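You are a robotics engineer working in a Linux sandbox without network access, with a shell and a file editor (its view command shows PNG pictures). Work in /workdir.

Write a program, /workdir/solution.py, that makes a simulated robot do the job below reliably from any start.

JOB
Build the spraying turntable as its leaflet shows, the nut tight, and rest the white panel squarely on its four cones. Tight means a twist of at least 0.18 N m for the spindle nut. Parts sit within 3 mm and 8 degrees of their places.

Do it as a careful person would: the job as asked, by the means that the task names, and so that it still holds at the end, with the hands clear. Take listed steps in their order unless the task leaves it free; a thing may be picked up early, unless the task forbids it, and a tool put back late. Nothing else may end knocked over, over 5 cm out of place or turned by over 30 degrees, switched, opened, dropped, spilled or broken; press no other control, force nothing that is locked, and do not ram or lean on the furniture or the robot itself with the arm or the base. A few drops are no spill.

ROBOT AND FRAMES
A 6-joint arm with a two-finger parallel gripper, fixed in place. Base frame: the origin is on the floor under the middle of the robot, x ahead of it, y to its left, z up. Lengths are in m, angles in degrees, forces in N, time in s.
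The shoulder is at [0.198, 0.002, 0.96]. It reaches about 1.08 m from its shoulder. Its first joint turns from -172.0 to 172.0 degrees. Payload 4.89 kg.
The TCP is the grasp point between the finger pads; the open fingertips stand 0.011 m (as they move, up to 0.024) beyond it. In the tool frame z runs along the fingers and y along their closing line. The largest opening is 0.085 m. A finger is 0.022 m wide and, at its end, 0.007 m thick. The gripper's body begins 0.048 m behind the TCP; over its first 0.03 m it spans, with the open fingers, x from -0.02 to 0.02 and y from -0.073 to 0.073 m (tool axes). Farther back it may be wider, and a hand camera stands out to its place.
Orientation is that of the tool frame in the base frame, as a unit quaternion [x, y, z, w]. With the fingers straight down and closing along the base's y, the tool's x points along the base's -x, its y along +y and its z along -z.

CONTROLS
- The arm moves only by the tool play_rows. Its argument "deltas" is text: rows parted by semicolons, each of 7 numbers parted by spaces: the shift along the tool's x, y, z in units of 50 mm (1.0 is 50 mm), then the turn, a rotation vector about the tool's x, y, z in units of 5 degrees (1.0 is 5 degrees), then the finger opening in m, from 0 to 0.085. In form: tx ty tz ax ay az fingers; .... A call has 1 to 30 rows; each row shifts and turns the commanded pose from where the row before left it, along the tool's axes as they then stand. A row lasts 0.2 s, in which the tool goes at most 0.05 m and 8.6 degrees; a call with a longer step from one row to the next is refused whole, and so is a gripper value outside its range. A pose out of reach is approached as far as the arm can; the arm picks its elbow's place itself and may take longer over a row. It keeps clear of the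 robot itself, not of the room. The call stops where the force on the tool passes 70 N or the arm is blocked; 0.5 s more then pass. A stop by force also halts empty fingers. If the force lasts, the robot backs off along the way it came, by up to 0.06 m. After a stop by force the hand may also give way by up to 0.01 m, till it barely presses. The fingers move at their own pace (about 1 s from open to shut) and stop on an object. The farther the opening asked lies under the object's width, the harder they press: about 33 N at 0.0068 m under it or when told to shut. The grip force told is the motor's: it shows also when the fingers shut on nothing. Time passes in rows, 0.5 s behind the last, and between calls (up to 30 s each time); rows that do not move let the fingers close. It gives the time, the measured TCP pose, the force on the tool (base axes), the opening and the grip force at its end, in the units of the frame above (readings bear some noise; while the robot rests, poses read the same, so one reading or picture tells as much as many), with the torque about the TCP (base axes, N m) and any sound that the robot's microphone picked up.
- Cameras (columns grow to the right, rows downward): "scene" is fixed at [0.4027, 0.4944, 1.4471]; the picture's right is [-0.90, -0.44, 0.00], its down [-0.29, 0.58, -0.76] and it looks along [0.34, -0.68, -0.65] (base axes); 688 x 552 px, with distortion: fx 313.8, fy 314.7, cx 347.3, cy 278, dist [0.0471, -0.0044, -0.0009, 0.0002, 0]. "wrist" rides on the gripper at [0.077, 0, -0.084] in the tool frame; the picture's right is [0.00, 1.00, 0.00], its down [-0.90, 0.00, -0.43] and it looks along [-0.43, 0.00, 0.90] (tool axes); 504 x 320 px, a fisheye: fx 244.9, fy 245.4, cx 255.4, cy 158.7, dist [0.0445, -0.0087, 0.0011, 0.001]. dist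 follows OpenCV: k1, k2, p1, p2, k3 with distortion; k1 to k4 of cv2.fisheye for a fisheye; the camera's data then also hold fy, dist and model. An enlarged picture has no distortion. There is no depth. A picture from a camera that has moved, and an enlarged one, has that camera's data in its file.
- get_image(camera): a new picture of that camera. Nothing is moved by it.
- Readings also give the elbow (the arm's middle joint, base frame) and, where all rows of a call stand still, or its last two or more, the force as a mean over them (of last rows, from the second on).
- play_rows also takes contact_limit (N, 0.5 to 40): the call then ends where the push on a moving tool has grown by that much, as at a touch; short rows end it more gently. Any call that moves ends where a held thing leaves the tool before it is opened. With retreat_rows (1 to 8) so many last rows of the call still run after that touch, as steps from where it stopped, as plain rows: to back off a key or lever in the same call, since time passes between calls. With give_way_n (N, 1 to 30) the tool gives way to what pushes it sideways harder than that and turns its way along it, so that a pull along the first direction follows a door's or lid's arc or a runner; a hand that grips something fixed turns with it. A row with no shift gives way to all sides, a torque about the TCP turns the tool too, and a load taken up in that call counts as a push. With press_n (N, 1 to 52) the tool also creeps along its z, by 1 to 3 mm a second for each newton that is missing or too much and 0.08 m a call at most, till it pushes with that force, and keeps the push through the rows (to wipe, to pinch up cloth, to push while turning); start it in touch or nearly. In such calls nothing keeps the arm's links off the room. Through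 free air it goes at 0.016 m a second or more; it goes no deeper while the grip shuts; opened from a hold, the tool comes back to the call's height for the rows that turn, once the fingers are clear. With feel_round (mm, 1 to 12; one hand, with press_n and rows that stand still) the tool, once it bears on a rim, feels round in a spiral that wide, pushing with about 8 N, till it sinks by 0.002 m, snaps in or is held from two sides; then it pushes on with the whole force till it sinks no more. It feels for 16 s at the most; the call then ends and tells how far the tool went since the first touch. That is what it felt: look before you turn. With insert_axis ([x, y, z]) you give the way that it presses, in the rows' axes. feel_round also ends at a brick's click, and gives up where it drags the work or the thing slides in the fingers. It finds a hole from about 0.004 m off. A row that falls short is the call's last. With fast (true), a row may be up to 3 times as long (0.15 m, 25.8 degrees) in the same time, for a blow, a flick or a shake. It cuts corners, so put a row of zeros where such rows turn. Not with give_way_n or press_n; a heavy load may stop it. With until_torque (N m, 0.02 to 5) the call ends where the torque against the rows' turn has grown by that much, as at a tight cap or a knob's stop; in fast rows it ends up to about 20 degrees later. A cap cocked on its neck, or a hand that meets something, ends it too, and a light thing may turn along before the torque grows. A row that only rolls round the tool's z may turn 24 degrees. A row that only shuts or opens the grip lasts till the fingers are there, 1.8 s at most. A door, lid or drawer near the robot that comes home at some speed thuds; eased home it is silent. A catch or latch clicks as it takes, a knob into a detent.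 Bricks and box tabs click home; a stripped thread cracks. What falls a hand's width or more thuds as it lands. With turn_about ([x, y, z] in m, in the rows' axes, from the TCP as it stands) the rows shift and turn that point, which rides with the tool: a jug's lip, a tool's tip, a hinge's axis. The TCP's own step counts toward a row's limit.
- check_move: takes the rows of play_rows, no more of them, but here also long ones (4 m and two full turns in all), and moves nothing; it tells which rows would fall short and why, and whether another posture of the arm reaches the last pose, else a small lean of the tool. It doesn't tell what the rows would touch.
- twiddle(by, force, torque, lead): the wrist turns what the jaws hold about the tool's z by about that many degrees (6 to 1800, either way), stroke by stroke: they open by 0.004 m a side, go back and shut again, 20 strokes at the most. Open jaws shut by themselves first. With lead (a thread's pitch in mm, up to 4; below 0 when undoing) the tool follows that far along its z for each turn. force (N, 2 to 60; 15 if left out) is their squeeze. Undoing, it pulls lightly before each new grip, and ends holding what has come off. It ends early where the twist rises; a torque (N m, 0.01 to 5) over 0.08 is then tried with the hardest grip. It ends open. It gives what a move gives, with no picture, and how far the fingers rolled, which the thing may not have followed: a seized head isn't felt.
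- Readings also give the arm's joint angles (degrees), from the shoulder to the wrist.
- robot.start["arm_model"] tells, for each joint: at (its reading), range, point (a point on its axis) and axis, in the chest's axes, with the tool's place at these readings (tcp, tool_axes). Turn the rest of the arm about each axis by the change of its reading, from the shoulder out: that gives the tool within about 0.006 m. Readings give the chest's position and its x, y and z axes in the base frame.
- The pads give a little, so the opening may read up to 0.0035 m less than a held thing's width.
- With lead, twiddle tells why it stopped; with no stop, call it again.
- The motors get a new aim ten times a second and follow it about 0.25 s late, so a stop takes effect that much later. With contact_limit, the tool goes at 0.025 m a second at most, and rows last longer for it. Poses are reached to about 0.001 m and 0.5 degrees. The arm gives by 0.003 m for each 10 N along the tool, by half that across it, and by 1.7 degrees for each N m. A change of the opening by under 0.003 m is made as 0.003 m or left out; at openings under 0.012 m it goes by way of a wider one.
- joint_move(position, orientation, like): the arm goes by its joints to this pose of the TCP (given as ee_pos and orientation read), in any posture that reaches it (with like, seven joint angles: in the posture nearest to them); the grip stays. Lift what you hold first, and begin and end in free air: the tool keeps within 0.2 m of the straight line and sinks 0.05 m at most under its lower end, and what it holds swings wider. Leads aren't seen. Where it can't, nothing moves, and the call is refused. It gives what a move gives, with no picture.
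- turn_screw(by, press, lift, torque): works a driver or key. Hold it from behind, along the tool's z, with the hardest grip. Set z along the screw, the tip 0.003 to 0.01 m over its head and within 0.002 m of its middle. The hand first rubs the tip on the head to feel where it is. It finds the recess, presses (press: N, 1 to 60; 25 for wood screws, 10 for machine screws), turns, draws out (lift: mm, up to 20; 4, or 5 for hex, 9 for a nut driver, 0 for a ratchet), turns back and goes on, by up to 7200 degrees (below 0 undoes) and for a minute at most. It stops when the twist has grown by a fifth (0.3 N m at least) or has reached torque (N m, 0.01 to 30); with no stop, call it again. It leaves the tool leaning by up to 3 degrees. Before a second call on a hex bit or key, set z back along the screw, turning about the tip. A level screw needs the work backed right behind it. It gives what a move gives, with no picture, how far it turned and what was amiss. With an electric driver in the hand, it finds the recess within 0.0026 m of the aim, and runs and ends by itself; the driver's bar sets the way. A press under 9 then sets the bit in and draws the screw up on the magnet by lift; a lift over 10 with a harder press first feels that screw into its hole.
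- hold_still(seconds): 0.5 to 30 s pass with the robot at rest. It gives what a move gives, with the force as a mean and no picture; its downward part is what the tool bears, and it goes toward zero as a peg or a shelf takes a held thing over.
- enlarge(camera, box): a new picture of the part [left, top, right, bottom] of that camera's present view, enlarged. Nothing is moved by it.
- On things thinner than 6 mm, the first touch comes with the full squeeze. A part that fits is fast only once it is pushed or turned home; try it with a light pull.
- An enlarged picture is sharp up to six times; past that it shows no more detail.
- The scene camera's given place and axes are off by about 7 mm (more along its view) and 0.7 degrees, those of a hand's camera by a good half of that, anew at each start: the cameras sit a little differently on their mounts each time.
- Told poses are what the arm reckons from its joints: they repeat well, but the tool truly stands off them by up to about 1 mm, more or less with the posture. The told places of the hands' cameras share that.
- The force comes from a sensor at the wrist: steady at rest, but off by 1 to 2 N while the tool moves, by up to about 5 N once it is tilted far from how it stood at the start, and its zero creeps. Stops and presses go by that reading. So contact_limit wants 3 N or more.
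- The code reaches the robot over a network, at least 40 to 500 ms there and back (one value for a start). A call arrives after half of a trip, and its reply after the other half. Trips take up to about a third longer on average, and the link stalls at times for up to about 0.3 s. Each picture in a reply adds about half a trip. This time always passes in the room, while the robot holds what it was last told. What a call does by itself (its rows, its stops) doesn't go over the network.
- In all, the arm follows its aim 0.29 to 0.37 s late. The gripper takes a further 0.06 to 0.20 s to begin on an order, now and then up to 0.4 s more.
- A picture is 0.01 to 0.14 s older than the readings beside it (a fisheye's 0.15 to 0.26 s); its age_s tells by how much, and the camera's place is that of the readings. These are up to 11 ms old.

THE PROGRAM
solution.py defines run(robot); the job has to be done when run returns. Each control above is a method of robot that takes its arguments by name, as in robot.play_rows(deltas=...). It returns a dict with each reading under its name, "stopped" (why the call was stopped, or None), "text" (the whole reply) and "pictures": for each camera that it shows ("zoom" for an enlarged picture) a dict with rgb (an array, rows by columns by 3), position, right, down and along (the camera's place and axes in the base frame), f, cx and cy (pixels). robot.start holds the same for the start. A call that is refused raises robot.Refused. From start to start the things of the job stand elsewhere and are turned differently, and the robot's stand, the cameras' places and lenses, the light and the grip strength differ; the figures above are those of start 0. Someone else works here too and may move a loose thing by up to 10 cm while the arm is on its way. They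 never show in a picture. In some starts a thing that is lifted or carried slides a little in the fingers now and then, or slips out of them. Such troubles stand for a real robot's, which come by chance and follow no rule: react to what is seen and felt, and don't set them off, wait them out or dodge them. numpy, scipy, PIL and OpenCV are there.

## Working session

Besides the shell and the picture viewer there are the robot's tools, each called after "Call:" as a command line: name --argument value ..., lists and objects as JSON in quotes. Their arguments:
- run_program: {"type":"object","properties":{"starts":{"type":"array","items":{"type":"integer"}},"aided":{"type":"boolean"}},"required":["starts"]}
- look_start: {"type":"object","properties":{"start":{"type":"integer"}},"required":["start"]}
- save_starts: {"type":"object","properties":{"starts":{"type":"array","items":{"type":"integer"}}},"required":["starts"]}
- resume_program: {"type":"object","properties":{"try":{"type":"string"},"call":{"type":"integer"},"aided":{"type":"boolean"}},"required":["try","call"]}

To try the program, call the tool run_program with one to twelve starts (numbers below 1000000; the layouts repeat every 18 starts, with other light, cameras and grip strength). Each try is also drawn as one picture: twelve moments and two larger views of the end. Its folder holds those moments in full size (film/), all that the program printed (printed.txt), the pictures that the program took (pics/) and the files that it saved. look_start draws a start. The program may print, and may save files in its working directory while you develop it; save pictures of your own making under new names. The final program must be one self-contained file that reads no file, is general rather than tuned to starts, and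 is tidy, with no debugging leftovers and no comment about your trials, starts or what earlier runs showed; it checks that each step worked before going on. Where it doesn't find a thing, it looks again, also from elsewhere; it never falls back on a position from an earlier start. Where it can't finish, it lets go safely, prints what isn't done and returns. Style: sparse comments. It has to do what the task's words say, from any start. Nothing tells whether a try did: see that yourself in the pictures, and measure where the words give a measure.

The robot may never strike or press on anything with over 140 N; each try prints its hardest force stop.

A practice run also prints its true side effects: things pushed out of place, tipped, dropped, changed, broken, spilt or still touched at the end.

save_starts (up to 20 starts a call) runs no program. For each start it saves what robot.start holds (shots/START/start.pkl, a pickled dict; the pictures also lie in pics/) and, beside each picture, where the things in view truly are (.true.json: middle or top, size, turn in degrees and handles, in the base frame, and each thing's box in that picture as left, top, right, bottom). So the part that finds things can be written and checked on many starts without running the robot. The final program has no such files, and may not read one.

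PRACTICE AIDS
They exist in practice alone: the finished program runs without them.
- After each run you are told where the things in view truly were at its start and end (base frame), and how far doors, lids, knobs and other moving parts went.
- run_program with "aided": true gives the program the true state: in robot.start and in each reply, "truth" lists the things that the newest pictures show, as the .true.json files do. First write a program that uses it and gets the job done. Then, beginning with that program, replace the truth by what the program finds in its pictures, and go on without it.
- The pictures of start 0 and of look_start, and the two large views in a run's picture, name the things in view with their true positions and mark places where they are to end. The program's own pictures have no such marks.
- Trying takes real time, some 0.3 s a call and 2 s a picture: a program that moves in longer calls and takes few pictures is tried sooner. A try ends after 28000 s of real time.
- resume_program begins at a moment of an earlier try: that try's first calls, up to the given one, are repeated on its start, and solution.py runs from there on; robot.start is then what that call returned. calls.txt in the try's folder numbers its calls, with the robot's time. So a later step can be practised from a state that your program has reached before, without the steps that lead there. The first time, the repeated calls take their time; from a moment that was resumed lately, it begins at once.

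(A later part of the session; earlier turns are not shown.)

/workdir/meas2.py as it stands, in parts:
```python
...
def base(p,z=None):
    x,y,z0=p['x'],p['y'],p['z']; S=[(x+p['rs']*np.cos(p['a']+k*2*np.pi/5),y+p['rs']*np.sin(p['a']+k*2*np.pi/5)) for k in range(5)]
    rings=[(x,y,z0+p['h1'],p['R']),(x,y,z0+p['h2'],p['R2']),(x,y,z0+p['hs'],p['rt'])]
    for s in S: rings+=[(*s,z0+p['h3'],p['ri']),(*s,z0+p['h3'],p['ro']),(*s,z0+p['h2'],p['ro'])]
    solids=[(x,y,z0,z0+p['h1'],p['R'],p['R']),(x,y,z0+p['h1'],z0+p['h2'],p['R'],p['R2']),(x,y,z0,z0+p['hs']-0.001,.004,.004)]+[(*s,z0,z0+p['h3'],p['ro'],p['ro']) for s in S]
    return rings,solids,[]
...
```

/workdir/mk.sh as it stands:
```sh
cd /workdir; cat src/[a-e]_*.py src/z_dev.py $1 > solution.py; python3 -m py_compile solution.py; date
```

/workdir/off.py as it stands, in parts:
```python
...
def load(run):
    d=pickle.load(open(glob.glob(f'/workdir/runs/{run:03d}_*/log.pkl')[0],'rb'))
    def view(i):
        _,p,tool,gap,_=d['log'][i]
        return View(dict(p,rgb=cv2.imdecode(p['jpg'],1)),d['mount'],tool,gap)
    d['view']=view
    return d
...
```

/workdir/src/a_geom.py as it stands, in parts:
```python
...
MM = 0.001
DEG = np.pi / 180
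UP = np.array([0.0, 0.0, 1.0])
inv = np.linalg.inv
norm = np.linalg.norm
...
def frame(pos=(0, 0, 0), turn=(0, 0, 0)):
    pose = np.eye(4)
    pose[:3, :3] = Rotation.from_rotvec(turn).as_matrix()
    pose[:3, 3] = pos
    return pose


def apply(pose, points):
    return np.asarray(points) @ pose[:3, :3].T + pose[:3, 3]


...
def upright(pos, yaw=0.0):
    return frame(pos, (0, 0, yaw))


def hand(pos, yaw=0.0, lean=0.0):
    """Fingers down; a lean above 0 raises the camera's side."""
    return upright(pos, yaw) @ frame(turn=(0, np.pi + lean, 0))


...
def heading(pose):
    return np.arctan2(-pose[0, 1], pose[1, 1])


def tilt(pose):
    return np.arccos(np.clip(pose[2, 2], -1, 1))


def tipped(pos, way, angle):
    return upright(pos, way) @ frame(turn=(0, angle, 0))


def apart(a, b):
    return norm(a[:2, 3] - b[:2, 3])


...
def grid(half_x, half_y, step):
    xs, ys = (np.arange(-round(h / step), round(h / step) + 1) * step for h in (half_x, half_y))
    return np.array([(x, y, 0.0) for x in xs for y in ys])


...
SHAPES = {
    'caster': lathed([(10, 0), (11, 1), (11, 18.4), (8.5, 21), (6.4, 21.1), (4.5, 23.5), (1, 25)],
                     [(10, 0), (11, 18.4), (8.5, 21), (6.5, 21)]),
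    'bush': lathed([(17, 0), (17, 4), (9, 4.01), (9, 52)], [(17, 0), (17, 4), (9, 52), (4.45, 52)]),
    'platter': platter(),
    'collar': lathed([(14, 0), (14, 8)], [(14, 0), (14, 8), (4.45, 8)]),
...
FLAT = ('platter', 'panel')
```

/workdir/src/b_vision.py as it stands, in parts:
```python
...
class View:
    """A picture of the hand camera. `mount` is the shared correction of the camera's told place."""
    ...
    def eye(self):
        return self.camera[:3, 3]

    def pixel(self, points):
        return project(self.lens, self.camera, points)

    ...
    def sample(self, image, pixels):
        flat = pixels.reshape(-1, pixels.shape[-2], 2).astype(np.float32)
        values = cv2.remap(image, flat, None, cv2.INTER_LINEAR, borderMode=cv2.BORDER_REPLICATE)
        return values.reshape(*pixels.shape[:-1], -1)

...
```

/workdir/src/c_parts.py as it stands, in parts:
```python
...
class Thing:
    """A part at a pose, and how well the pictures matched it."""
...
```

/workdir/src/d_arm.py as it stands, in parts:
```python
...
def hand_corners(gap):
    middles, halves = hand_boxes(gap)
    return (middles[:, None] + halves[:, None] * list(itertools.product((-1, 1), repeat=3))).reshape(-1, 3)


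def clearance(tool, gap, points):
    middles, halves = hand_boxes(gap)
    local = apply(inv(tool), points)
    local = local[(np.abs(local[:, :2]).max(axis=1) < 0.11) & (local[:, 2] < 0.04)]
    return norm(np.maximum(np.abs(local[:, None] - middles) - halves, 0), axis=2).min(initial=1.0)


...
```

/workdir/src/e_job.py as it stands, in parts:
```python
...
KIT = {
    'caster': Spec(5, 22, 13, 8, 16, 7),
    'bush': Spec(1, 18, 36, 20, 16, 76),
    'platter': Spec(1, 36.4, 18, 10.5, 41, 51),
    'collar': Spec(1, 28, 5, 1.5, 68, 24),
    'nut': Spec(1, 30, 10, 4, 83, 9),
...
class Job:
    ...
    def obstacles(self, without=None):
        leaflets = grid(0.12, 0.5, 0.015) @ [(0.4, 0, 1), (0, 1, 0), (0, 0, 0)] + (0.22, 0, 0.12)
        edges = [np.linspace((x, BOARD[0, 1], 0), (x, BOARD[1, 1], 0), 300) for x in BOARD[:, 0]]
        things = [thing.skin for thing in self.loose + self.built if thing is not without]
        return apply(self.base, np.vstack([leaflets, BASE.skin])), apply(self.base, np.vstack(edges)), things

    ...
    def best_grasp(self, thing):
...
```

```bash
            self.hover(hand(apply(self.base, (-0.07 + nudge, 0.9 * aside + nudge, 0.33))))
            kinds = [kind for kind in FLAT if self.wanted(kind)]
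            if kinds:
                view = arm.look()
                places = apply(self.base, grid(0.17, 0.17, 5 * MM) + (-0.02, aside, 0))
                places = places[norm(places - self.base[:3, 3], axis=1) > 0.1]
                flat += [thing for kind in kinds for thing in flat_parts(kind, view, places, self.wood)]
            for tile in itertools.product((-0.135, 0.07), (aside - 0.08, aside + 0.08), (0.02,)):
                view = arm.zoom(apply(self.base, tile + grid(0.13, 0.11, 0.01)))
                spots = self.spots(view)
                small += self.standing_parts(view, spots)
                leads += [(view, spot) for spot in spots]
        found = distinct(small + [thing for kind in FLAT for thing in likeliest(t for t in flat if t.kind == kind)])
        self.loose = [thing for kind in KIT for thing in likeliest((t for t in found if t.kind == kind), self.wanted(kind))]
        note('survey', *self.loose)
        for kind in KIT:
            if kind not in FLAT and self.missing(kind):
                self.search(kind, leads)

    def missing(self, kind):
        return self.wanted(kind) - sum(thing.kind == kind for thing in self.loose)

    def is_new(self, thing):
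        return not any(thing.touches(other) for other in self.loose + self.built)

    def search(self, kind, leads):
        known = [thing.middle for thing in self.loose + self.built if thing.kind not in FLAT]
        hints = [thing for view, spot in leads if all(norm((spot - middle)[:2]) > 0.02 for middle in known)
                 for thing in part_anyhow(kind, [view], spot, self.support(spot), self.wood) if self.is_new(thing)]
        note('hints', len(leads), *likeliest(distinct(hints), 4))
        for hint in likeliest(distinct(hints), 4):
            if self.missing(kind):
                self.loose += [thing for thing in self.examine(hint) if self.is_new(thing)]

    def covers(self):
        return [(thing.shape, thing.pose) for thing in self.built] + [(BASE, self.base)]

    def examine(self, hint):
        """Looks closely from two sides for the part near where it is thought to be."""
        arm, views = self.arm, []
        size = 1.3 * max(hint.shape.radius, hint.shape.height / 2) + 0.015
        for yaw in np.array([-50, 50]) * DEG:
            self.travel(arm.within_reach(self.lifted(hand(hint.middle, yaw))), gap=arm.OPEN)
            views.append(arm.zoom(hint.middle + circle(np.arange(8) * 45 * DEG) * size))
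        found = part_anyhow(hint.kind, views, hint.middle, self.support(hint.middle), self.wood, self.covers())
        note('examine', *found, seen=found and (views[0], hint.shape, found[0].pose))
        note('examine', seen=found and (views[1], hint.shape, found[0].pose))
        return [thing for thing in found if thing.match > SURE - 0.1]

    def measure(self, thing, view, margin, spin):
        """Refines a part's pose if the view shows it within `margin` and `spin` degrees; False if not."""
        shape, level = thing.shape, tilt(thing.pose) < DEG
        yaws = np.arange(-spin, spin + 1, 2) * DEG if thing.kind in FLAT else [0.0]
        step = shape.radius / 50 + 0.6 * MM
        guess, = seek(shape, [thing.pose @ upright((0, 0, 0), yaw) for yaw in yaws], view,
                      grid(margin, margin, step), step, most=300 if thing.kind in FLAT else 90)
        turn = (0, 0, 2 * (thing.kind in FLAT)) if level else (2, 2, 3)
        pose, match = fit(shape, guess, [view], (2, 2, 0.4), turn, covers=self.covers())
        note('measure', thing.kind, pose, match, (pose - thing.pose)[:3, 3], seen=(view, shape, pose))
        if match < SURE - 0.05 or not colour_suits(thing.kind, pose, view, self.wood):
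            return False
        thing.pose = pose
        return True

    def follow_platter(self):
        """The platter turns freely, so its pegs are measured anew."""
        (old,), cones = self.placed('platter'), self.placed('cone')
        shape = platter([any(norm(apply(old.pose, [*peg * MM, 0])[:2] - cone.middle[:2]) < 0.015 for cone in cones)
                         for peg in PEGS])
        for yaw in np.array([0, 60, -60]) * DEG:
            self.travel(hand(old.middle + circle(yaw) * 0.03, yaw), gap=self.arm.OPEN)
            view = self.arm.close_up(old, 4 * MM)
            guess, = seek(shape, [old.pose @ upright((0, 0, 0), turn * DEG) for turn in range(-90, 90)], view,
                          np.zeros((1, 3)), 1.5 * MM, most=2000)
            pose, match = fit(shape, guess, [view], (0.5, 0.5, 0.3), (0, 0, 2))
            note('platter', (heading(pose) - heading(old.pose)) / DEG, (pose - old.pose)[:3, 3], match, seen=(view, shape, pose))
            if match > SURE:
                turned = upright(old.pose[:3, 3], heading(pose)) @ inv(old.pose)
                for thing in [old, *cones]:
                    thing.pose = turned @ thing.pose
                return
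        raise Setback('the pegs were not seen')

    # Picking up

    def grasps(self, thing):
        """Tool poses that hold the part across its middle, each with what speaks against it."""
        spec = KIT[thing.kind]
        leans = np.linspace(*LEANS, 50)[::2]
        if tilt(thing.pose) > 115 * DEG:
            leans = np.r_[leans - np.pi / 2, leans + np.pi / 2]
        ways = [(0.0, spec.grip - spec.tips)] + [(lean, depth) for lean in leans for depth in (7, 4.5, 2.5)]
        for yaw in np.arange(0, 360, 180 if thing.kind == 'panel' else 15) * DEG:
            for lean, depth in ways:
                tool = thing.pose @ hand(UP * spec.grip * MM, yaw, lean)
                tool = tool @ frame(UP * (depth * MM - fingertip(spec.width * MM)))
                jut = max(0.0, depth * np.cos(lean) + 11 * abs(np.sin(lean)) + 1 - spec.grip)
                slant = np.arccos(-tool[2, 2])
                yield tool, (12 * (lean != 0) + 6 * abs(lean) + 14 * slant + 40 * abs(tool[2, 1]) + 2 * abs(heading(tool))
                             + 0.5 * max(0.0, 7 - depth) * (lean != 0) + 0.7 * jut) * MM

    def best_grasp(self, thing):
        width = KIT[thing.kind].width * MM
        fixed, edges, things = self.obstacles(without=thing)
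        points, rated = np.vstack([fixed, *things]), []
        for tool, cost in sorted(self.grasps(thing), key=lambda grasp: grasp[1]):
            corners = apply(tool, hand_corners(width))
            if self.workable(tool) and (corners[:, 2] - self.ground(corners)).min() > 0.8 * MM:
                room = clearance(tool, width + 14 * MM, points)
                if room > 1.5 * MM and clearance(tool, width, edges) > 0.8 * MM:
                    rated.append((cost - min(room, 10 * MM), tool))
            if len(rated) >= 25:
                break
        for _, tool in sorted(rated, key=lambda entry: entry[0]):
            if self.arm.can_move(self.lifted(self.arm.aim), self.lifted(tool), tool):
                return tool
        raise Setback(f'the {thing.kind} cannot be reached')

    def pick(self, thing):
        arm, width = self.arm, KIT[thing.kind].width * MM
        self.travel(self.best_grasp(thing), gap=width + 14 * MM)
        view = arm.close_up(thing, 0.015 if thing.kind in FLAT else 0.05)
        if not self.measure(thing, view, 0.015, 90 if thing.kind == 'platter' else 10):
            found = self.examine(thing)
            if not found:
                raise Setback(f'the {thing.kind} is no longer there')
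            thing.pose = found[0].pose
        self.loose += [other for other in self.standing_parts(view, self.spots(view)) if self.is_new(other)]
        tool = self.best_grasp(thing)
        grasp = inv(thing.pose) @ tool
        self.travel(tool, self.bulk(tool)[:, 2].min() - self.floor + 0.055, gap=width + 14 * MM)
        if not self.measure(thing, arm.close_up(thing, 6 * MM), 5 * MM, 2):
            raise Setback(f'the {thing.kind} is no longer there')
        tool = thing.pose @ grasp
        if not self.approach(tool, 0.05, 8 * MM, 0):
            raise Setback(f'the fingers met something beside the {thing.kind}')
        arm.grip(width - 11 * MM)
        note('gripped', arm.opening, arm.state['grip_force'], arm.state['force'], arm.pose, (arm.pose - tool)[:3, 3])
        if abs(arm.opening - width + MM) > 3 * MM:
            arm.grip(width + 14 * MM)
            raise Setback(f'the {thing.kind} was missed')
        self.loose.remove(thing)
        guess = Thing(thing.kind, thing.pose)
        view = arm.close_up(guess, 6 * MM)
        turn = (0, 0.3, 0) if tilt(thing.pose) < DEG else (3, 3, 3)
        pose, match = fit(thing.shape, thing.pose, [view], (1, 1.5, 0.2), turn, axes=arm.pose[:3, :3])
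        self.held = Thing(thing.kind, inv(arm.pose) @ pose, match)
        note('hold', self.held.pose, (pose - thing.pose)[:3, 3], match, seen=(view, thing.shape, pose))

    def check_hold(self):
        """Looks whether the part has slid or turned in the fingers."""
        arm, held = self.arm, self.held
        self.check_grip()
        shape, axes = held.shape, arm.pose[:3, :3]
        was = Thing(held.kind, arm.pose @ held.pose)
        view = arm.close_up(was, 10 * MM)
        pose, match = fit(shape, was.pose, [view], (2, 0.3, 2), (0.3, 5, 0.3), axes=axes)
        if match < held.match - 0.12:
            pad = frame(arm.pose[:3, 3] + axes[:, 2] * 0.015)
            turned = [pad @ frame(turn=axes[:, 1] * angle * DEG) @ inv(pad) @ was.pose for angle in range(-40, 41, 5)]
            shifts = grid(0.012, 0.012, MM) @ axes.T[[0, 2, 1]]
            others = [fit(shape, guess, [view], (2, 0.5, 2), (1, 5, 1), axes=axes)
                      for guess in seek(shape, turned, view, shifts, 1.5 * MM, count=4)]
            pose, match = max([(pose, match), *others], key=lambda entry: entry[1])
        change = np.abs(apply(pose, shape.skin) - was.skin).max()
        note('held', 'SLID' * int(change > MM), inv(was.pose) @ pose, match, arm.opening, seen=(view, shape, pose))
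        if change > MM and match > 0.4:
            self.held = Thing(held.kind, inv(arm.pose) @ pose, match)

    @property
    def slant(self):
        """The lean of the hand at which the held part is upright."""
        return np.arctan2(self.held.pose[0, 2], -self.held.pose[2, 2])

    def set_down(self):
        """Puts the held part on a free piece of the board, upright if the hand can lean so far."""
        arm, held, lean = self.arm, self.held, self.slant
        if abs(lean - np.clip(lean, *LEANS)) > 20 * DEG:
            lean -= np.sign(lean) * np.pi / 2
        fixed, _, things = self.obstacles()
        points, radius = np.vstack([fixed, *things]), held.shape.radius
        spots = apply(self.base, grid(0.13 - radius, 0.39 - radius, 0.025) - (0.02, 0, 0))
        rooms = np.array([norm((points - spot)[:, :2], axis=1).min() - radius for spot in spots])
        costs = 0.03 * norm(spots - arm.aim[:3, 3], axis=1) - np.minimum(rooms, 0.05)
        rated = []
        for index in [index for index in np.argsort(costs) if rooms[index] > 0.01][:30]:
            for yaw in np.arange(-90, 91, 30) * DEG:
                tool = hand((0, 0, 0), yaw, np.clip(lean, *LEANS))
                tool = self.lifted(shifted(tool, spots[index] - apply(tool, held.middle)), 0)
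                if self.workable(tool) and self.workable(hand(spots[index] + UP * 0.03)):
                    room = clearance(tool, arm.opening + 14 * MM, points)
                    if room > 4 * MM:
                        rated.append((costs[index] - min(room, 0.02) + 0.002 * abs(yaw), tool))
        for _, tool in sorted(rated, key=lambda entry: entry[0]):
            if arm.can_move(self.lifted(arm.aim), self.lifted(tool), tool):
                self.travel(tool, 0.02)
                self.approach(tool, -3 * MM)
                note('set down', self.slant / DEG, arm.pose @ held.pose)
                thing = Thing(held.kind, arm.pose @ held.pose).tidied()
                self.let_go()
                self.loose.append(self.settled(thing))
                return
        raise Trouble(f'there is no room to set the {held.kind} down')

    def settled(self, thing):
        """Where a part that was let go a little askew or a little high is expected to rest."""
        pose = thing.pose if tilt(thing.pose) > 30 * DEG else upright(thing.pose[:3, 3], heading(thing.pose))
        return Thing(thing.kind, shifted(pose, UP * (self.floor - apply(pose, thing.shape.skin)[:, 2].min())))

    def let_go(self):
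        width, self.held = KIT[self.held.kind].width * MM, None
        self.arm.grip(width + 10 * MM)

    # Putting in place

    def turned_seat(self, seat):
        """The seat, turned about its axis to where the hand has the most room."""
        held, rated = self.held, []
        fixed, _, things = self.obstacles()
        points = np.vstack([fixed, *things])
        for turn in np.arange(0, 360, 180 if held.kind in FLAT else 10) * DEG:
            tool = seat @ upright((0, 0, 0), turn) @ inv(held.pose)
            above = points[points[:, 2] > apply(tool, hand_corners(self.arm.opening))[:, 2].min()]
            room = clearance(tool, self.arm.opening + 10 * MM, above)
            rated.append((min(room, 10 * MM) - 0.002 * abs(heading(tool)) + self.workable(tool), tool @ held.pose))
        return max(rated, key=lambda entry: entry[0])[1]

    def insert(self, seat):
        """Lowers the held part till it is home, feeling round if it bears on a rim."""
        arm, way = self.arm, KIT[self.held.kind].way * MM

        def to_go():
            return (arm.pose @ self.held.pose - seat)[2, 3]

        for feel in ({}, {'feel_round': 3}, {'feel_round': 6}):
            self.approach(seat @ inv(self.held.pose), way + 10 * MM, way + 4 * MM)
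            note('near', (arm.pose @ self.held.pose - seat)[:3, 3], arm.state['force'])
            tool = seat @ inv(self.held.pose)
            for _ in range(4):
                self.go(shifted(tool, -UP * 3 * MM), contact_limit=5)
                before = to_go()
                note('down', (arm.pose @ self.held.pose - seat)[:3, 3], arm.state['force'])
                if before > 1.5 * MM:
                    arm.press(8, **feel)
                    self.check_grip()
                    note('pressed', feel, (arm.pose @ self.held.pose - seat)[:3, 3], arm.state['force'])
                if to_go() < 1.5 * MM:
                    return True
                if before - to_go() < MM:
                    break
                tool = shifted(arm.aim, -UP * to_go())
            self.check_hold()
            if to_go() < 3.5 * MM:
                return True
            self.go(shifted(arm.aim, UP * (way + 10 * MM - to_go())), contact_limit=15)
        return False

    def install(self):
        arm, kind = self.arm, self.held.kind
        spec = KIT[kind]
        if abs(self.slant) < 6 * DEG or kind == 'panel':
            seat = self.turned_seat(self.seats(kind)[0])
            self.travel(seat @ inv(self.held.pose), (spec.seat + spec.way + 20) * MM)
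            self.check_hold()
            if (abs(self.slant) < 10 * DEG or kind == 'panel') and self.insert(seat):
                self.let_go()
                self.confirm(Thing(kind, seat))
                return
        self.set_down()

    def sits(self, thing):
        """Looks from above whether the part is at that pose."""
        self.rise(thing.pose[2, 3] + thing.shape.height - self.floor + 0.012)
        self.arm.rest()
        view = self.arm.close_up(thing, 8 * MM)
        turn = (0, 0, 2 * (thing.kind in FLAT))
        covers = [cover for cover in self.covers() if cover[0] is not thing.shape or thing.kind == 'cone']
        pose, match = fit(thing.shape, thing.pose, [view], (2, 2, 2), turn, 3 * MM, covers)
        off = np.abs(apply(pose, thing.shape.skin) - thing.skin).max()
        note('sits', thing.kind, (pose - thing.pose)[:3, 3], off * 1000, match, seen=(view, thing.shape, pose))
        return match > SURE and off < 2.2 * MM

    def confirm(self, thing):
        if self.sits(thing):
            self.built.append(thing)
            return
        found = self.examine(thing)
        if not found:
            raise Setback(f'the {thing.kind} is not on its seat')
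        self.loose += found

    def claim(self, thing):
        """Counts a loose part as built if it already is on a seat."""
        for seat in self.seats(thing.kind):
            square = thing.kind != 'panel' or abs(wrap(heading(thing.pose) - heading(seat), np.pi)) < 3 * DEG
            if norm((thing.pose - seat)[:3, 3]) < 2.5 * MM and tilt(thing.pose) < DEG and square:
                self.loose.remove(thing)
                self.built.append(Thing(thing.kind, upright(seat[:3, 3], heading(thing.pose))))
                return True
        return False

    def tighten(self):
        arm, spec, (nut,) = self.arm, KIT['nut'], self.placed('nut')
        tool = hand(nut.pose[:3, 3] + UP * (spec.tips * MM + fingertip(spec.width * MM)))
        self.travel(tool, gap=(spec.width + 10) * MM)
        if not self.approach(tool, 0.015, 0):
            raise Setback('the fingers did not get round the nut')
        for _ in range(6):
            arm.state = self.robot.twiddle(by=1800, torque=NUT_TORQUE, lead=NUT_PITCH)
            note('twiddle', (arm.pose - tool)[:3, 3], sounds(arm), arm.state['stopped'])
            if arm.state['stopped']:
                break
        twisted = 'twist' in (arm.state['stopped'] or '')
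        arm.gap = arm.opening
        arm.rest()
        home = Thing('nut', upright([*nut.pose[:2, 3], self.floor + NUT_HOME]))
        self.tight = self.sits(home) and twisted
        if not self.tight:
            raise Setback('the nut did not go tight')
        nut.pose = home.pose

    def next_step(self):
        """The first of the leaflet's steps that is still open, or None."""
        for kind in KIT:
            if self.wanted(kind):
                return kind
            if kind == 'nut' and not self.tight:
                return 'tightening'
        return None

    def fit_one(self, kind):
        if kind in ('cone', 'panel'):
            self.follow_platter()
        for nudge in (0.04, -0.04):
            if self.missing(kind) == self.wanted(kind):
                self.survey(nudge)
        things = [thing for thing in self.loose if thing.kind == kind]
        if not things:
            raise Trouble(f'the {kind} was not found')
        thing = min(things, key=lambda thing: apart(thing.pose, self.base))
        if not self.claim(thing):
            self.pick(thing)
            self.install()

    def build(self):
        self.find_base()
        self.survey()
        for _ in range(40):
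            step = self.next_step()
            if step is None:
                self.rise(0.2)
                return
            try:
                self.tighten() if step == 'tightening' else self.fit_one(step)
            except Setback as setback:
                note('SETBACK', setback)
                DEV['setbacks'] = DEV.get('setbacks', 0) + 1
                if DEV['setbacks'] > 3:
                    raise
                if self.held:
                    self.set_down()
                self.survey()
        raise Trouble('too many tries')


def run(robot):
    Job(robot).build()
E
python3 - <<'E'
s=open('/workdir/src/z_dev.py').read()
s=s.replace("if seen is not None:","if seen:")
s=s.replace("""    print('\\n' * 60 + ' ' * 2500 + 'cpu %.0f' % (time.process_time() - t0), 'built', len(job.built))""","""    print('\\n' * 60 + 'cpu %.0f' % (time.process_time() - t0), 'built', len(job.built))""")
s=s.replace("""    print('%6.1f' % (arm.state['clock'] if arm else 0), *[fmt(x) for x in a], tag, flush=True)""","""    with open('notes.txt', 'a') as f:
        print('%6.1f' % (arm.state['clock'] if arm else 0), *[fmt(x) for x in a], tag, file=f)""")
s=s.replace("traceback.print_exc()","note(traceback.format_exc())")
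s=s.replace("'\\n' * 60 + ","")
s=s.replace("'joint', 'elbow'","'joint', 'elbow'")
open('/workdir/src/z_dev.py','w').write(s)
E
sh mk.sh; python3 -m pyflakes solution.py 2>&1 | head
```

```text
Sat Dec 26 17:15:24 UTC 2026
python3.13: No module named pyflakes
```

```bash
cd /workdir && cat > t5.py <<'E'
import pickle,json,glob,time,sys
import numpy as np
for f in sorted(glob.glob('/workdir/src/[a-e]_*.py')): exec(open(f).read())
note=lambda *a,**k:None
NAMES={'ball caster':'caster','nylon bush':'bush','platter':'platter','retaining collar':'collar','spindle nut':'nut','painting cone':'cone','primed panel':'panel'}
class R:
    def check_move(s,deltas):
        assert deltas.count(';')<30
        return {'text':'all'}
for st in map(int,sys.argv[1:]):
    r=R(); r.start=pickle.load(open(f'shots/{st}/start.pkl','rb'))
    job=Job(r); seen={}
    for f in glob.glob(f'shots/{st}/**/*.true.json',recursive=True):
        for t in json.load(open(f))['things']: seen[t['name']+str(t['centre'])]=t
    for t in seen.values():
        if t['name']=='turntable base': job.base=upright([*t['centre'][:2],0.749])
        elif t['name'] in NAMES:
            k=NAMES[t['name']]
            P=tipped(t['centre'],np.pi,t['tilt']*DEG) if t['tilt']>3 else upright(t['centre'],t['yaw']*DEG*(k in FLAT))
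            job.loose.append(Thing(k,P@frame(-UP*SHAPES[k].height/2)))
    if job.base is None:
        p=[t for t in job.loose if t.kind=='platter']; print(st,'no base in truth',[t['name'] for t in seen.values() if t['name'] not in NAMES]); continue
    job.arm.aim=hand([0.6,-0.2,0.95]); job.arm.state=dict(job.arm.state,**{'joint angles':[-30]})
    t0=time.time(); out=[]
    for kind in KIT:
        for th in sorted([t for t in job.loose if t.kind==kind],key=lambda t:apart(t.pose,job.base)):
            job.arm.gap=0.04
            try:
                tool=job.best_grasp(th)
                job.held=Thing(kind,inv(tool)@th.pose)
                sl=job.slant/DEG; job.held=None
                fx,_,things=job.obstacles(without=th)
                room=clearance(tool,KIT[kind].width*MM+0.014,np.vstack([fx,*things]))
                if abs(sl)>0.5 or room<0.006: out.append('%s yaw %.0f slant %.0f handtilt %.0f room %.1f tipz %.1f'%(kind,heading(tool)/DEG,sl,180-tilt(tool)/DEG,room*1000,(apply(tool,hand_corners(KIT[kind].width*MM))[:,2].min()-0.749)*1000))
            except Setback as e: out.append(str(e))
            job.loose.remove(th)
    print(st,'%.1fs'%(time.time()-t0),out)
E
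python3 t5.py $(seq 0 17)
```

```text
0 no base in truth []
1 no base in truth []
2 no base in truth []
3 1.0s []
4 1.0s []
5 no base in truth []
6 no base in truth []
7 no base in truth []
8 no base in truth []
9 no base in truth []
10 no base in truth []
11 1.1s []
12 no base in truth []
13 1.0s ['cone yaw -0 slant -0 handtilt 0 room 5.8 tipz 11.5']
14 1.0s []
15 no base in truth []
16 1.1s ['caster yaw -0 slant 56 handtilt 34 room 52.2 tipz -7.9']
17 1.0s []<string>:286: RuntimeWarning: invalid value encountered in arccos
```

```bash
cd /workdir && sed -i 's/slant = np.arccos(-tool\[2, 2\])/slant = np.pi - tilt(tool)/' src/e_job.py && python3 - <<'E'
s=open('t5.py').read()
s=s.replace("""        p=[t for t in job.loose if t.kind=='platter']; print(st,'no base in truth',[t['name'] for t in seen.values() if t['name'] not in NAMES]); continue
""","""        v=View(r.start['pictures']['scene'],np.eye(4),np.eye(4),0); v.lens['dist']=None
        G=grid(0.12,0.14,0.005)+(0.69,-0.15,0.765); D=grid(0.08,0.08,0.01); D=D[norm(D,axis=1)<0.08]
        t=v.sample(v.tones,v.pixel(G[:,None]+D)); job.base=upright([*G[(t[...,2]-t[...,0]).mean(1).argmax()][:2],0.749])
""").replace("if abs(sl)>0.5 or","if abs(sl)>0.5 or tilt(th.pose)>0.1 or").replace("print(st,'%.1fs'%(time.time()-t0),out)","print(st,job.base[:2,3].round(3),len(seen),'%.1fs'%(time.time()-t0),out)")
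open('t5.py','w').write(s)
E
python3 t5.py $(seq 0 17); sh mk.sh
```

```text
0 [ 0.645 -0.23 ] 14 1.1s []
1 [ 0.675 -0.15 ] 14 1.1s []
2 [ 0.61 -0.25] 14 1.1s []
3 [ 0.662 -0.097] 16 1.1s ['nut yaw -0 slant -0 handtilt 36 room 1000.0 tipz -7.9']
4 [ 0.712 -0.097] 16 1.2s []
5 [ 0.77 -0.05] 14 1.2s []
6 [ 0.725 -0.175] 14 1.2s ['cone yaw -60 slant -8 handtilt 8 room 10.6 tipz 5.5']
7 [ 0.69 -0.14] 14 1.3s ['collar yaw 75 slant -0 handtilt 0 room 6.0 tipz 1.5', 'panel yaw -87 slant -0 handtilt 0 room 2.6 tipz 6.0']
8 [ 0.695 -0.255] 14 1.3s ['caster yaw -0 slant -8 handtilt 8 room 32.3 tipz 4.0', 'caster yaw -15 slant -20 handtilt 20 room 19.5 tipz 2.2', 'panel yaw -87 slant -0 handtilt 0 room 3.8 tipz 6.0']
9 [ 0.61  -0.165] 14 1.2s ['nut yaw -0 slant -0 handtilt 46 room 1000.0 tipz -8.0']
10 [ 0.605 -0.115] 14 1.5s ['caster yaw 15 slant -0 handtilt 0 room 1.8 tipz 7.5', 'the collar cannot be reached']
11 [ 0.662 -0.097] 16 1.1s []
12 [ 0.755 -0.2  ] 14 1.2s ['panel yaw -76 slant -16 handtilt 16 room 6.7 tipz 3.1']
13 [ 0.612 -0.247] 16 1.1s ['cone yaw -0 slant -0 handtilt 0 room 5.8 tipz 11.5']
14 [ 0.612 -0.147] 16 1.2s []
15 [ 0.765 -0.21 ] 14 1.2s ['cone yaw 15 slant -20 handtilt 20 room 10.0 tipz 3.7', 'panel yaw -87 slant -8 handtilt 8 room 22.5 tipz 2.5']
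16 [ 0.712 -0.047] 16 1.2s ['caster yaw -0 slant 56 handtilt 34 room 52.2 tipz -7.9']
17 [ 0.612 -0.047] 16 1.1s []
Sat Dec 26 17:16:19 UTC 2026
```

```bash
cd /workdir && python3 - <<'E'
s=open('src/e_job.py').read()
s=s.replace("+ 0.5 * max(0.0, 7 - depth) * (lean != 0) + 0.7 * jut) * MM","+ abs(spec.grip - spec.tips - depth) + 0.7 * jut) * MM")
open('src/e_job.py','w').write(s)
s=open('t5.py').read()
s=s.replace("    job.arm.aim=hand","    job.base[0,3]=0.612+0.05*round((job.base[0,3]-0.612)/0.05)\n    job.arm.aim=hand")
open('t5.py','w').write(s)
E
python3 t5.py 7 8 10 13; sh mk.sh
```

```text
7 [ 0.712 -0.14 ] 14 1.2s []
8 [ 0.712 -0.255] 14 1.2s ['caster yaw -0 slant -8 handtilt 8 room 32.8 tipz 6.5', 'caster yaw -15 slant -20 handtilt 20 room 19.5 tipz 4.5']
10 [ 0.612 -0.115] 14 1.4s ['caster yaw -0 slant -0 handtilt 0 room 4.0 tipz 7.5', 'collar yaw -0 slant -0 handtilt 38 room 1000.0 tipz -6.7']
13 [ 0.612 -0.247] 16 1.1s []
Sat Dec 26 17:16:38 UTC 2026
```

Call:
run_program --starts '[3,16]'

```text
start 3: the program ran to its end; ended at 1014 s after 533 calls; force stops 0; side effects: none; picture: runs/010_start3/film.png
truly, at the start (base frame, m): ball caster middle [0.49, -0.017, 0.761], turned -87.0 degrees; ball caster middle [0.551, -0.18, 0.761], turned -2.0 degrees; ball caster middle [0.642, -0.29, 0.761], turned -162.0 degrees; ball caster middle [0.654, -0.235, 0.761], turned 136.0 degrees; ball caster middle [0.546, -0.048, 0.761], turned 164.0 degrees; nylon bush middle [0.583, -0.239, 0.775], turned 99.0 degrees; platter middle [0.701, 0.093, 0.761], turned 0.0 degrees; retaining collar middle [0.566, 0.13, 0.753], turned -143.0 degrees; painting cone middle [0.531, -0.401, 0.774], turned -132.0 degrees; painting cone middle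 [0.511, -0.163, 0.774], turned 126.0 degrees; painting cone middle [0.757, -0.314, 0.774], turned -8.0 degrees; painting cone middle [0.63, -0.358, 0.774], turned 61.0 degrees; primed panel middle [0.747, -0.437, 0.756], turned 92.0 degrees; spindle nut middle [0.477, 0.215, 0.75], turned -105.0 degrees; turntable base middle [0.662, -0.097, 0.795], turned -90.0 degrees; turntable parts board middle [0.652, -0.097, 0.744], turned -90.0 degrees
truly, at the end (base frame, m): platter middle [0.662, -0.097, 0.802], turned -91.0 degrees; retaining collar middle [0.662, -0.097, 0.821], turned -144.0 degrees; painting cone middle [0.641, -0.157, 0.824], turned -103.0 degrees; painting cone middle [0.683, -0.037, 0.824], turned 155.0 degrees; painting cone middle [0.681, -0.157, 0.824], turned -40.0 degrees; painting cone middle [0.643, -0.036, 0.824], turned 30.0 degrees; primed panel middle [0.662, -0.097, 0.856], turned -91.0 degrees; turntable base middle [0.662, -0.097, 0.795], turned -90.0 degrees; turntable parts board middle [0.652, -0.097, 0.744], turned -90.0 degrees; turntable leaflet middle [0.927, -0.097, 0.873], turned -90.0 degrees
cpu 54 built 14

start 16: the program ran to its end; ended at 929 s after 521 calls; force stops 0; side effects: none; picture: runs/010_start16/film.png
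truly, at the start (base frame, m): ball caster middle [0.589, -0.175, 0.761], turned -86.0 degrees; ball caster middle [0.52, -0.202, 0.751], turned 88.0 degrees; ball caster middle [0.559, -0.096, 0.761], turned 75.0 degrees; ball caster middle [0.564, -0.41, 0.761], turned -5.0 degrees; ball caster middle [0.708, -0.161, 0.761], turned 54.0 degrees; nylon bush middle [0.592, -0.019, 0.775], turned -65.0 degrees; platter middle [0.742, 0.203, 0.761], turned -90.0 degrees; retaining collar middle [0.612, 0.169, 0.753], turned -5.0 degrees; painting cone middle [0.715, -0.322, 0.774], turned -34.0 degrees; painting cone middle [0.591, -0.223, 0.774], turned 85.0 degrees; painting cone middle [0.549, -0.312, 0.774], turned 170.0 degrees; painting cone middle [0.642, -0.392, 0.774], turned 59.0 degrees; primed panel middle [0.807, -0.277, 0.756], turned -87.0 degrees; spindle nut middle [0.563, 0.078, 0.756], turned 162.0 degrees; turntable base middle [0.712, -0.047, 0.795], turned -90.0 degrees; turntable parts board middle [0.702, -0.047, 0.744], turned -90.0 degrees
truly, at the end (base frame, m): ball caster middle [0.731, -0.104, 0.777], turned -65.0 degrees; ball caster middle [0.52, -0.202, 0.751], turned 88.0 degrees; ball caster middle [0.664, -0.011, 0.777], turned -5.0 degrees; ball caster middle [0.772, -0.047, 0.777], turned -26.0 degrees; nylon bush middle [0.592, -0.019, 0.775], turned -65.0 degrees; painting cone middle [0.715, -0.322, 0.774], turned -34.0 degrees; painting cone middle [0.591, -0.223, 0.774], turned 85.0 degrees; painting cone middle [0.549, -0.312, 0.774], turned 170.0 degrees; painting cone middle [0.642, -0.392, 0.774], turned 59.0 degrees; primed panel middle [0.807, -0.277, 0.756], turned -87.0 degrees; spindle nut middle [0.563,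 0.078, 0.756], turned 162.0 degrees; turntable base middle [0.712, -0.047, 0.795], turned -90.0 degrees; turntable parts board middle [0.702, -0.047, 0.744], turned -90.0 degrees; turntable leaflet middle [0.981, -0.045, 0.873], turned -91.0 degrees
cpu 292 built 4
```

```bash
cd /workdir; grep -v " check " runs/010_start3/notes.txt | cut -c1-210 | head -150; grep " check " runs/010_start3/notes.txt | head -2 | cut -c1-900
```

```text
  45.8 BASE [662.7 -97.5 748.5 | 0.0 0.0 -0.1] [-0.6 -2.4 9.9 | 0.2 -0.1 -0.2] 0.368 6 
  73.6 survey 
    caster [643.2 -290.5 748.5 | 0.0 0.0 0.0] 0.82 
    caster [490.8 -16.8 748.6 | 0.0 0.0 0.0] 0.81 
    caster [654.2 -235.0 748.5 | 0.0 0.0 0.0] 0.80 
    caster [551.5 -179.8 748.6 | 0.0 0.0 0.0] 0.79 
    caster [546.8 -48.0 748.6 | 0.0 0.0 0.0] 0.75 
    bush [584.3 -239.3 749.1 | 0.0 0.0 0.0] 0.76 
    platter [701.2 92.5 747.8 | 0.0 0.0 -0.2] 0.78 
    collar [566.5 130.1 748.9 | 0.0 0.0 0.0] 0.69 
    cone [531.9 -401.2 748.5 | 0.0 0.0 0.0] 0.87 
    cone [511.5 -162.8 748.5 | 0.0 0.0 0.0] 0.86 
    cone [631.3 -358.5 748.1 | 0.0 0.0 0.0] 0.76 
    cone [756.1 -314.6 748.5 | 0.0 0.0 0.0] 0.61 
    panel [746.8 -437.5 750.9 | 0.0 0.0 91.1] 0.88 
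  73.6 hints 70 
    nut [481.2 215.7 745.5 | 52.3 1.6 -168.8] 0.56 
 123.2 examine 
    nut [481.5 214.9 743.7 | 54.8 1.7 -168.0] 0.80 #1 v24
 123.2 examine #2 v25
 132.3 measure caster [546.3 -48.4 748.6 | 0.0 0.0 0.0] 0.7928 (-0.47 -0.35 -0.02) #3 v26
 136.7 measure caster [546.3 -48.7 748.4 | 0.0 0.0 0.0] 0.8498 (-0.02 -0.37 -0.14) #4 v27
 148.8 gripped 0.0215 22.6 [0.2, 0.8, 0.8] [546.6 -49.2 780.3 | -0.4 179.9 -0.2] (0.32 -0.48 -0.13) 
 148.8 hold [0.2 -0.8 31.9 | 0.4 -179.8 0.2] (0.19 -1.36 -0.03) 0.8251 #5 v28
 156.2 held  [0.4 -0.1 -0.2 | -0.0 -0.4 0.0] 0.8119 0.0215 #6 v29
 162.4 near (0.12 0.52 10.95) [0.3, 0.4, -0.1] 
 164.3 down (-0.12 -0.58 -0.15) [0.3, 0.5, 1.4] 
 168.7 sits caster (0.06 -0.50 -0.11) 0.4969 0.892 #7 v30
 176.8 measure caster [654.7 -235.5 748.4 | 0.0 0.0 0.0] 0.7745 (0.59 -0.52 -0.05) #8 v31
 181.3 measure caster [654.6 -235.6 748.3 | 0.0 0.0 0.0] 0.867 (-0.11 -0.09 -0.07) #9 v32
 193.5 gripped 0.0218 22.8 [0.5, 0.2, 0.5] [654.8 -235.3 780.4 | -0.4 -179.8 -0.0] (0.17 0.30 0.07) 
 193.5 hold [0.4 -1.0 32.1 | 0.4 179.8 -0.0] (-0.37 -0.71 -0.05) 0.8234 #10 v33
 200.7 held  [-0.0 -0.0 -0.4 | -0.0 -0.2 -0.0] 0.8287 0.0218 #11 v34
 207.2 near (0.71 0.52 10.62) [0.2, -0.2, -0.2] 
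 209.1 down (-0.19 -0.57 -0.17) [0.7, 0.1, 0.5] 
 213.3 sits caster (-0.41 -0.48 -0.29) 0.4844 0.8988 #12 v35
 221.8 measure caster [551.3 -180.7 748.5 | 0.0 0.0 0.0] 0.801 (-0.24 -0.90 -0.05) #13 v36
 226.3 measure caster [551.2 -180.6 748.4 | 0.0 0.0 0.0] 0.8258 (-0.05 0.10 -0.15) #14 v37
 238.4 gripped 0.0215 22.8 [0.4, 0.0, 0.5] [551.0 -180.2 780.6 | 23.6 178.4 -0.5] (-0.24 0.36 0.23) 
 238.4 hold [-0.7 -0.5 32.2 | -23.6 -178.4 0.6] (0.26 -0.54 -0.01) 0.8088 #15 v38
 245.2 held  [0.1 -0.1 -0.1 | 0.0 0.1 -0.0] 0.8178 0.0215 #16 v39
 251.6 near (0.07 0.75 11.12) [0.3, 0.1, 0.0] 
 253.3 down (-0.24 -0.21 -0.19) [0.9, 0.5, 0.5] 
 257.6 sits caster (-0.25 -0.27 0.06) 0.2693 0.8882 #17 v40
 266.3 measure caster [490.3 -17.6 748.6 | 0.0 0.0 0.0] 0.7525 (-0.55 -0.78 -0.00) #18 v41
 270.8 measure caster [490.5 -17.7 748.5 | 0.0 0.0 0.0] 0.8543 (0.19 -0.13 -0.04) #19 v42
 283.1 gripped 0.0218 23 [0.8, 0.3, 0.1] [490.5 -17.3 780.1 | 0.5 179.9 -0.2] (0.04 0.44 -0.43) 
 283.1 hold [0.5 -1.0 31.6 | -0.5 -179.9 0.2] (-0.37 -0.64 -0.04) 0.8057 #20 v43
 289.7 held  [0.4 0.0 -0.2 | -0.0 -0.4 0.0] 0.8212 0.0218 #21 v44
 296.0 near (0.90 -0.05 10.94) [0.8, 0.1, -0.5] 
 297.9 down (-0.40 -0.25 -0.06) [0.2, 0.0, 0.8] 
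 302.2 sits caster (0.05 0.03 -0.40) 0.3968 0.8687 #22 v45
 310.9 measure caster [642.5 -290.5 748.5 | 0.0 0.0 0.0] 0.8181 (-0.66 -0.06 -0.05) #23 v46
 315.6 measure caster [642.4 -290.7 748.5 | 0.0 0.0 0.0] 0.8723 (-0.13 -0.20 -0.01) #24 v47
 327.9 gripped 0.0218 22.7 [0.4, -0.4, 0.3] [643.0 -291.3 780.7 | 68.3 -166.2 0.7] (0.59 -0.56 0.26) 
 327.9 hold [-0.3 -0.7 32.3 | -68.3 166.2 -0.7] (1.23 -1.15 -0.03) 0.8015 #25 v48
 335.1 held  [0.8 0.3 -0.4 | 0.0 -0.0 0.0] 0.8084 0.0218 #26 v49
 341.4 near (0.40 -0.32 10.86) [0.6, 0.2, -0.3] 
 343.4 down (-0.07 -0.35 0.06) [0.0, 0.3, 0.3] 
 347.6 sits caster (0.35 -0.43 -0.24) 0.4317 0.8878 #27 v50
 353.7 measure bush [583.5 -239.4 749.1 | 0.0 0.0 0.0] 0.7475 (-0.72 -0.14 -0.05) #28 v51
 358.3 measure bush [583.5 -239.7 749.0 | 0.0 0.0 0.0] 0.8821 (-0.08 -0.25 -0.09) #29 v52
 370.6 gripped 0.0178 22.3 [0.6, -0.4, 0.2] [584.2 -239.7 793.2 | 0.5 -180.0 -0.5] (0.74 -0.03 0.09) 
 370.6 hold [0.8 -1.1 44.3 | -0.5 180.0 0.5] (-0.05 -0.90 -0.05) 0.7224 #30 v53
 377.0 held  [0.5 0.0 -0.1 | 0.0 0.2 0.0] 0.8181 0.0178 #31 v54
 383.5 near (0.55 -0.38 80.16) [0.4, -0.3, -0.4] 
 388.1 down (-0.52 -0.64 0.47) [0.5, -0.5, 0.7] 
 392.7 sits bush (-0.03 -0.27 0.30) 0.3019 0.8984 #32 v55
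 401.1 measure platter [701.4 92.7 748.8 | 0.0 0.0 0.0] 0.8512 (0.17 0.16 1.05) #33 v56
 406.5 measure platter [701.4 92.4 749.0 | 0.0 0.0 -0.0] 0.8412 (-0.02 -0.31 0.13) #34 v57
 418.9 gripped 0.034 18.7 [0.2, 0.0, 0.5] [701.6 92.0 783.3 | -0.5 179.8 -0.2] (0.24 -0.38 1.01) 
 418.9 hold [0.3 -1.0 34.2 | 0.6 -179.9 0.2] (0.05 -1.41 0.13) 0.8219 #35 v58
 427.8 held SLID [0.5 1.2 0.1 | 0.2 -0.0 -0.0] 0.7729 0.034 #36 v59
 434.1 near (0.06 0.86 54.71) [0.5, -0.3, -1.9] 
 436.6 down (0.91 0.41 27.21) [0.6, -0.5, -1.7] 
 440.5 pressed {} (0.71 -0.19 26.71) [0.7, 0.0, -1.6] 
 440.5 held SLID [0.1 0.1 0.3 | -0.7 -0.1 0.1] 0.7687 0.034 #37 v60
 449.1 near (-0.20 0.43 55.39) [0.9, -0.1, -2.0] 
 451.6 down (-0.65 0.08 27.09) [0.8, 0.0, -2.1] 
 461.7 pressed {'feel_round': 3} (-1.57 -0.32 2.79) [0.6, -0.3, -1.8] 
 463.2 down (-1.27 -0.32 0.19) [0.4, -0.3, -1.8] 
 467.2 sits platter (-1.19 -0.55 0.58) 1.276 0.7779 #38 v61
 477.7 measure collar [566.5 129.4 749.0 | 0.0 0.0 0.0] 0.8861 (-0.00 -0.71 0.05) #39 v62
 482.1 measure collar [566.4 129.3 748.9 | 0.0 0.0 0.0] 0.9607 (-0.09 -0.10 -0.06) #40 v63
 494.9 gripped 0.0266 21.1 [0.5, -0.6, 0.5] [566.2 129.4 774.0 | -0.5 -179.9 -0.2] (-0.22 0.11 -0.01) 
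 494.9 hold [0.1 -0.8 25.1 | 0.5 179.9 0.2] (-0.34 -0.61 -0.01) 0.8894 #41 v64
 502.1 held  [-0.0 0.1 -0.1 | -0.0 -0.2 -0.0] 0.8884 0.0266 #42 v65
 508.4 near (0.42 0.37 28.13) [0.6, -0.1, 0.1] 
 511.1 down (-0.19 -0.43 0.13) [0.7, 0.1, 0.5] 
 515.2 sits collar (-0.10 -0.44 0.41) 0.4356 0.8971 #43 v66
 524.4 measure nut [481.1 215.1 743.8 | 54.6 1.6 -168.1] 0.555 (-0.41 0.15 0.17) #44 v67
 529.1 measure nut [481.2 214.6 743.9 | 54.7 1.7 -168.0] 0.8399 (0.11 -0.41 0.13) #45 v68
 541.3 gripped 0.0278 18.9 [-1.0, -0.5, 2.0] [465.9 214.4 766.6 | -4.4 144.2 1.2] (0.84 0.76 0.45) 
 541.3 hold [0.6 -1.1 27.3 | -179.9 -0.2 -1.5] (0.24 -0.47 0.17) 0.8524 #46 v69
 549.3 held  [-0.4 -0.1 0.2 | 0.0 -0.2 0.0] 0.8843 0.0278 #47 v70
 555.8 near (-0.35 -0.06 12.77) [0.4, -0.1, -0.7] 
 557.6 down (-0.34 -0.26 0.36) [-0.1, -0.6, -0.1] 
 561.9 sits nut (-0.18 -0.27 0.76) 0.7581 0.9158 #48 v71
 639.2 twiddle (-0.45 0.58 -3.12) ['fingers rolled: 1070.0', 'strokes: 7'] None 
 703.4 twiddle (-0.45 0.48 -5.82) ['fingers rolled: 900.0', 'strokes: 6'] None 
 737.9 twiddle (-0.55 0.58 -6.02) ['fingers rolled: 202.0', 'strokes: 4', 'stopped: the twist at the wrist rose to the torque asked for'] the twist at the wrist rose to the torque asked for 
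 742.0 sits nut (-0.01 -0.38 0.01) 0.381 0.8742 #49 v72
 749.4 platter -0.04395 (-1.00 -0.65 0.81) 0.7796 #50 v73
 756.8 measure cone [511.7 -163.6 748.5 | 0.0 0.0 0.0] 0.8728 (0.19 -0.74 -0.01) #51 v74
 761.3 measure cone [511.8 -163.6 748.5 | 0.0 0.0 0.0] 0.8458 (0.04 -0.02 -0.08) #52 v75
 773.6 gripped 0.0215 22.4 [0.1, 0.1, 0.6] [512.1 -163.4 776.6 | 0.5 179.7 0.0] (0.34 0.20 0.16) 
 773.6 hold [0.8 -0.8 28.1 | -0.5 -179.5 0.0] (-0.28 -0.59 0.06) 0.8641 #53 v76
 780.7 held  [-0.3 -0.1 -0.3 | 0.1 0.5 -0.0] 0.8882 0.0215 #54 v77
 787.0 near (0.56 0.17 14.76) [-0.1, 0.3, 0.3] 
 789.0 down (0.15 0.14 0.35) [0.9, 0.2, 1.2] 
 793.6 sits cone (-0.87 -0.29 0.78) 0.8666 0.928 #55 v78
 801.3 platter -0.218 (-0.50 0.09 0.80) 0.7164 #56 v79
 809.0 measure cone [757.7 -314.4 748.4 | 0.0 0.0 0.0] 0.6959 (1.54 0.19 -0.09) #57 v80
 813.6 measure cone [757.7 -314.7 748.4 | 0.0 0.0 0.0] 0.8409 (-0.01 -0.29 0.02) #58 v81
 825.7 gripped 0.0215 21.6 [0.4, -0.3, 0.2] [758.1 -314.4 776.2 | -0.7 179.7 -0.4] (0.44 0.32 -0.23) 
 825.7 hold [0.5 -0.8 27.7 | 0.7 -179.5 0.4] (0.11 -0.62 0.06) 0.9097 #59 v82
 832.6 held  [0.3 0.2 -0.2 | 0.1 0.4 -0.0] 0.9345 0.0215 #60 v83
 839.0 near (0.07 -0.13 15.36) [0.9, -0.2, 0.0] 
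 841.0 down (0.58 -0.26 0.65) [0.3, -0.1, 1.3] 
 845.5 sits cone (0.44 0.28 1.05) 1.05 0.94 #61 v84
 853.2 platter 0.3349 (0.16 0.06 0.68) 0.7341 #62 v85
 861.3 measure cone [630.9 -358.3 748.0 | 0.0 0.0 0.0] 0.6543 (-0.40 0.13 -0.09) #63 v86
 865.9 measure cone [630.9 -358.9 748.1 | 0.0 0.0 0.0] 0.8198 (-0.01 -0.53 0.08) #64 v87
 878.3 gripped 0.0215 21.3 [0.7, -0.7, 0.2] [631.0 -359.2 776.0 | 0.0 179.7 0.5] (0.07 -0.33 -0.05) 
 878.3 hold [0.1 -1.2 27.8 | -0.0 -179.4 -0.5] (0.16 -1.39 0.12) 0.8407 #65 v88
 886.1 held  [-0.5 0.4 -0.4 | 0.1 0.5 0.0] 0.8697 0.0215 #66 v89
 892.3 near (0.17 0.35 15.13) [0.4, -0.9, -0.1] 
 894.3 down (0.39 -0.13 0.43) [0.9, -0.4, 1.1] 
 898.9 sits cone (0.26 0.87 1.22) 1.223 0.9476 #67 v90
 906.7 platter -0.9068 (-0.44 0.25 0.77) 0.6753 #68 v91
 915.3 measure cone [531.9 -401.6 748.4 | 0.0 0.0 0.0] 0.7986 (-0.02 -0.46 -0.04) #69 v92
 920.1 measure cone [531.8 -401.6 748.4 | 0.0 0.0 0.0] 0.8325 (-0.13 0.06 -0.06) #70 v93
 932.4 gripped 0.0218 23 [0.4, -0.3, 0.2] [531.9 -401.9 777.1 | 0.5 -180.0 -0.5] (0.11 -0.32 0.74) 
 932.4 hold [0.3 -1.1 28.7 | 0.5 -179.9 -0.5] (-0.19 -1.23 0.04) 0.9389 #71 v94
 939.7 held  [-0.4 -0.1 0.1 | -0.0 0.5 0.0] 0.8835 0.0218 #72 v95
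 946.1 near (0.53 -0.73 14.56) [0.6, -0.7, 0.6] 
 948.1 down (0.06 -0.19 0.15) [1.1, -0.7, 1.2] 
 952.7 sits cone (-0.60 -0.38 0.96) 0.9582 0.9451 #73 v96
 960.5 platter -0.2232 (0.07 0.32 0.86) 0.62 #74 v97
 969.7 measure panel [747.7 -437.5 749.9 | 0.0 0.0 91.4] 0.789 (0.97 -0.03 -0.95) #75 v98
 974.1 measure panel [747.4 -437.7 748.9 | 0.0 0.0 91.4] 0.9168 (-0.33 -0.13 -1.02) #76 v99
 986.2 gripped 0.0559 22.9 [0.7, 0.2, 1.2] [747.4 -437.7 771.1 | 125.6 128.8 0.4] (-0.00 -0.04 0.56) 
 986.2 hold [0.2 0.2 22.3 | -179.8 -0.1 0.1] (0.29 0.17 -0.11) 0.966 #77 v100
 999.3 held SLID [1.0 0.6 0.3 | 0.0 0.0 0.2] 0.8834 0.0559 #78 v101
1005.8 near (-0.14 -0.19 4.14) [1.0, -0.4, -1.1] 
1007.3 down (-0.41 -0.13 1.03) [0.6, -0.5, 0.9] 
1011.6 sits panel (-0.33 -0.63 0.99) 0.9858 0.9722 #79 v102
 123.2 check {'stopped': None, 'every row is in reach': '', 'pictures': {}} every row is in reach 
 132.3 check {'stopped': None, 'every row is in reach': '', 'pictures': {}} every row is in reach 
```

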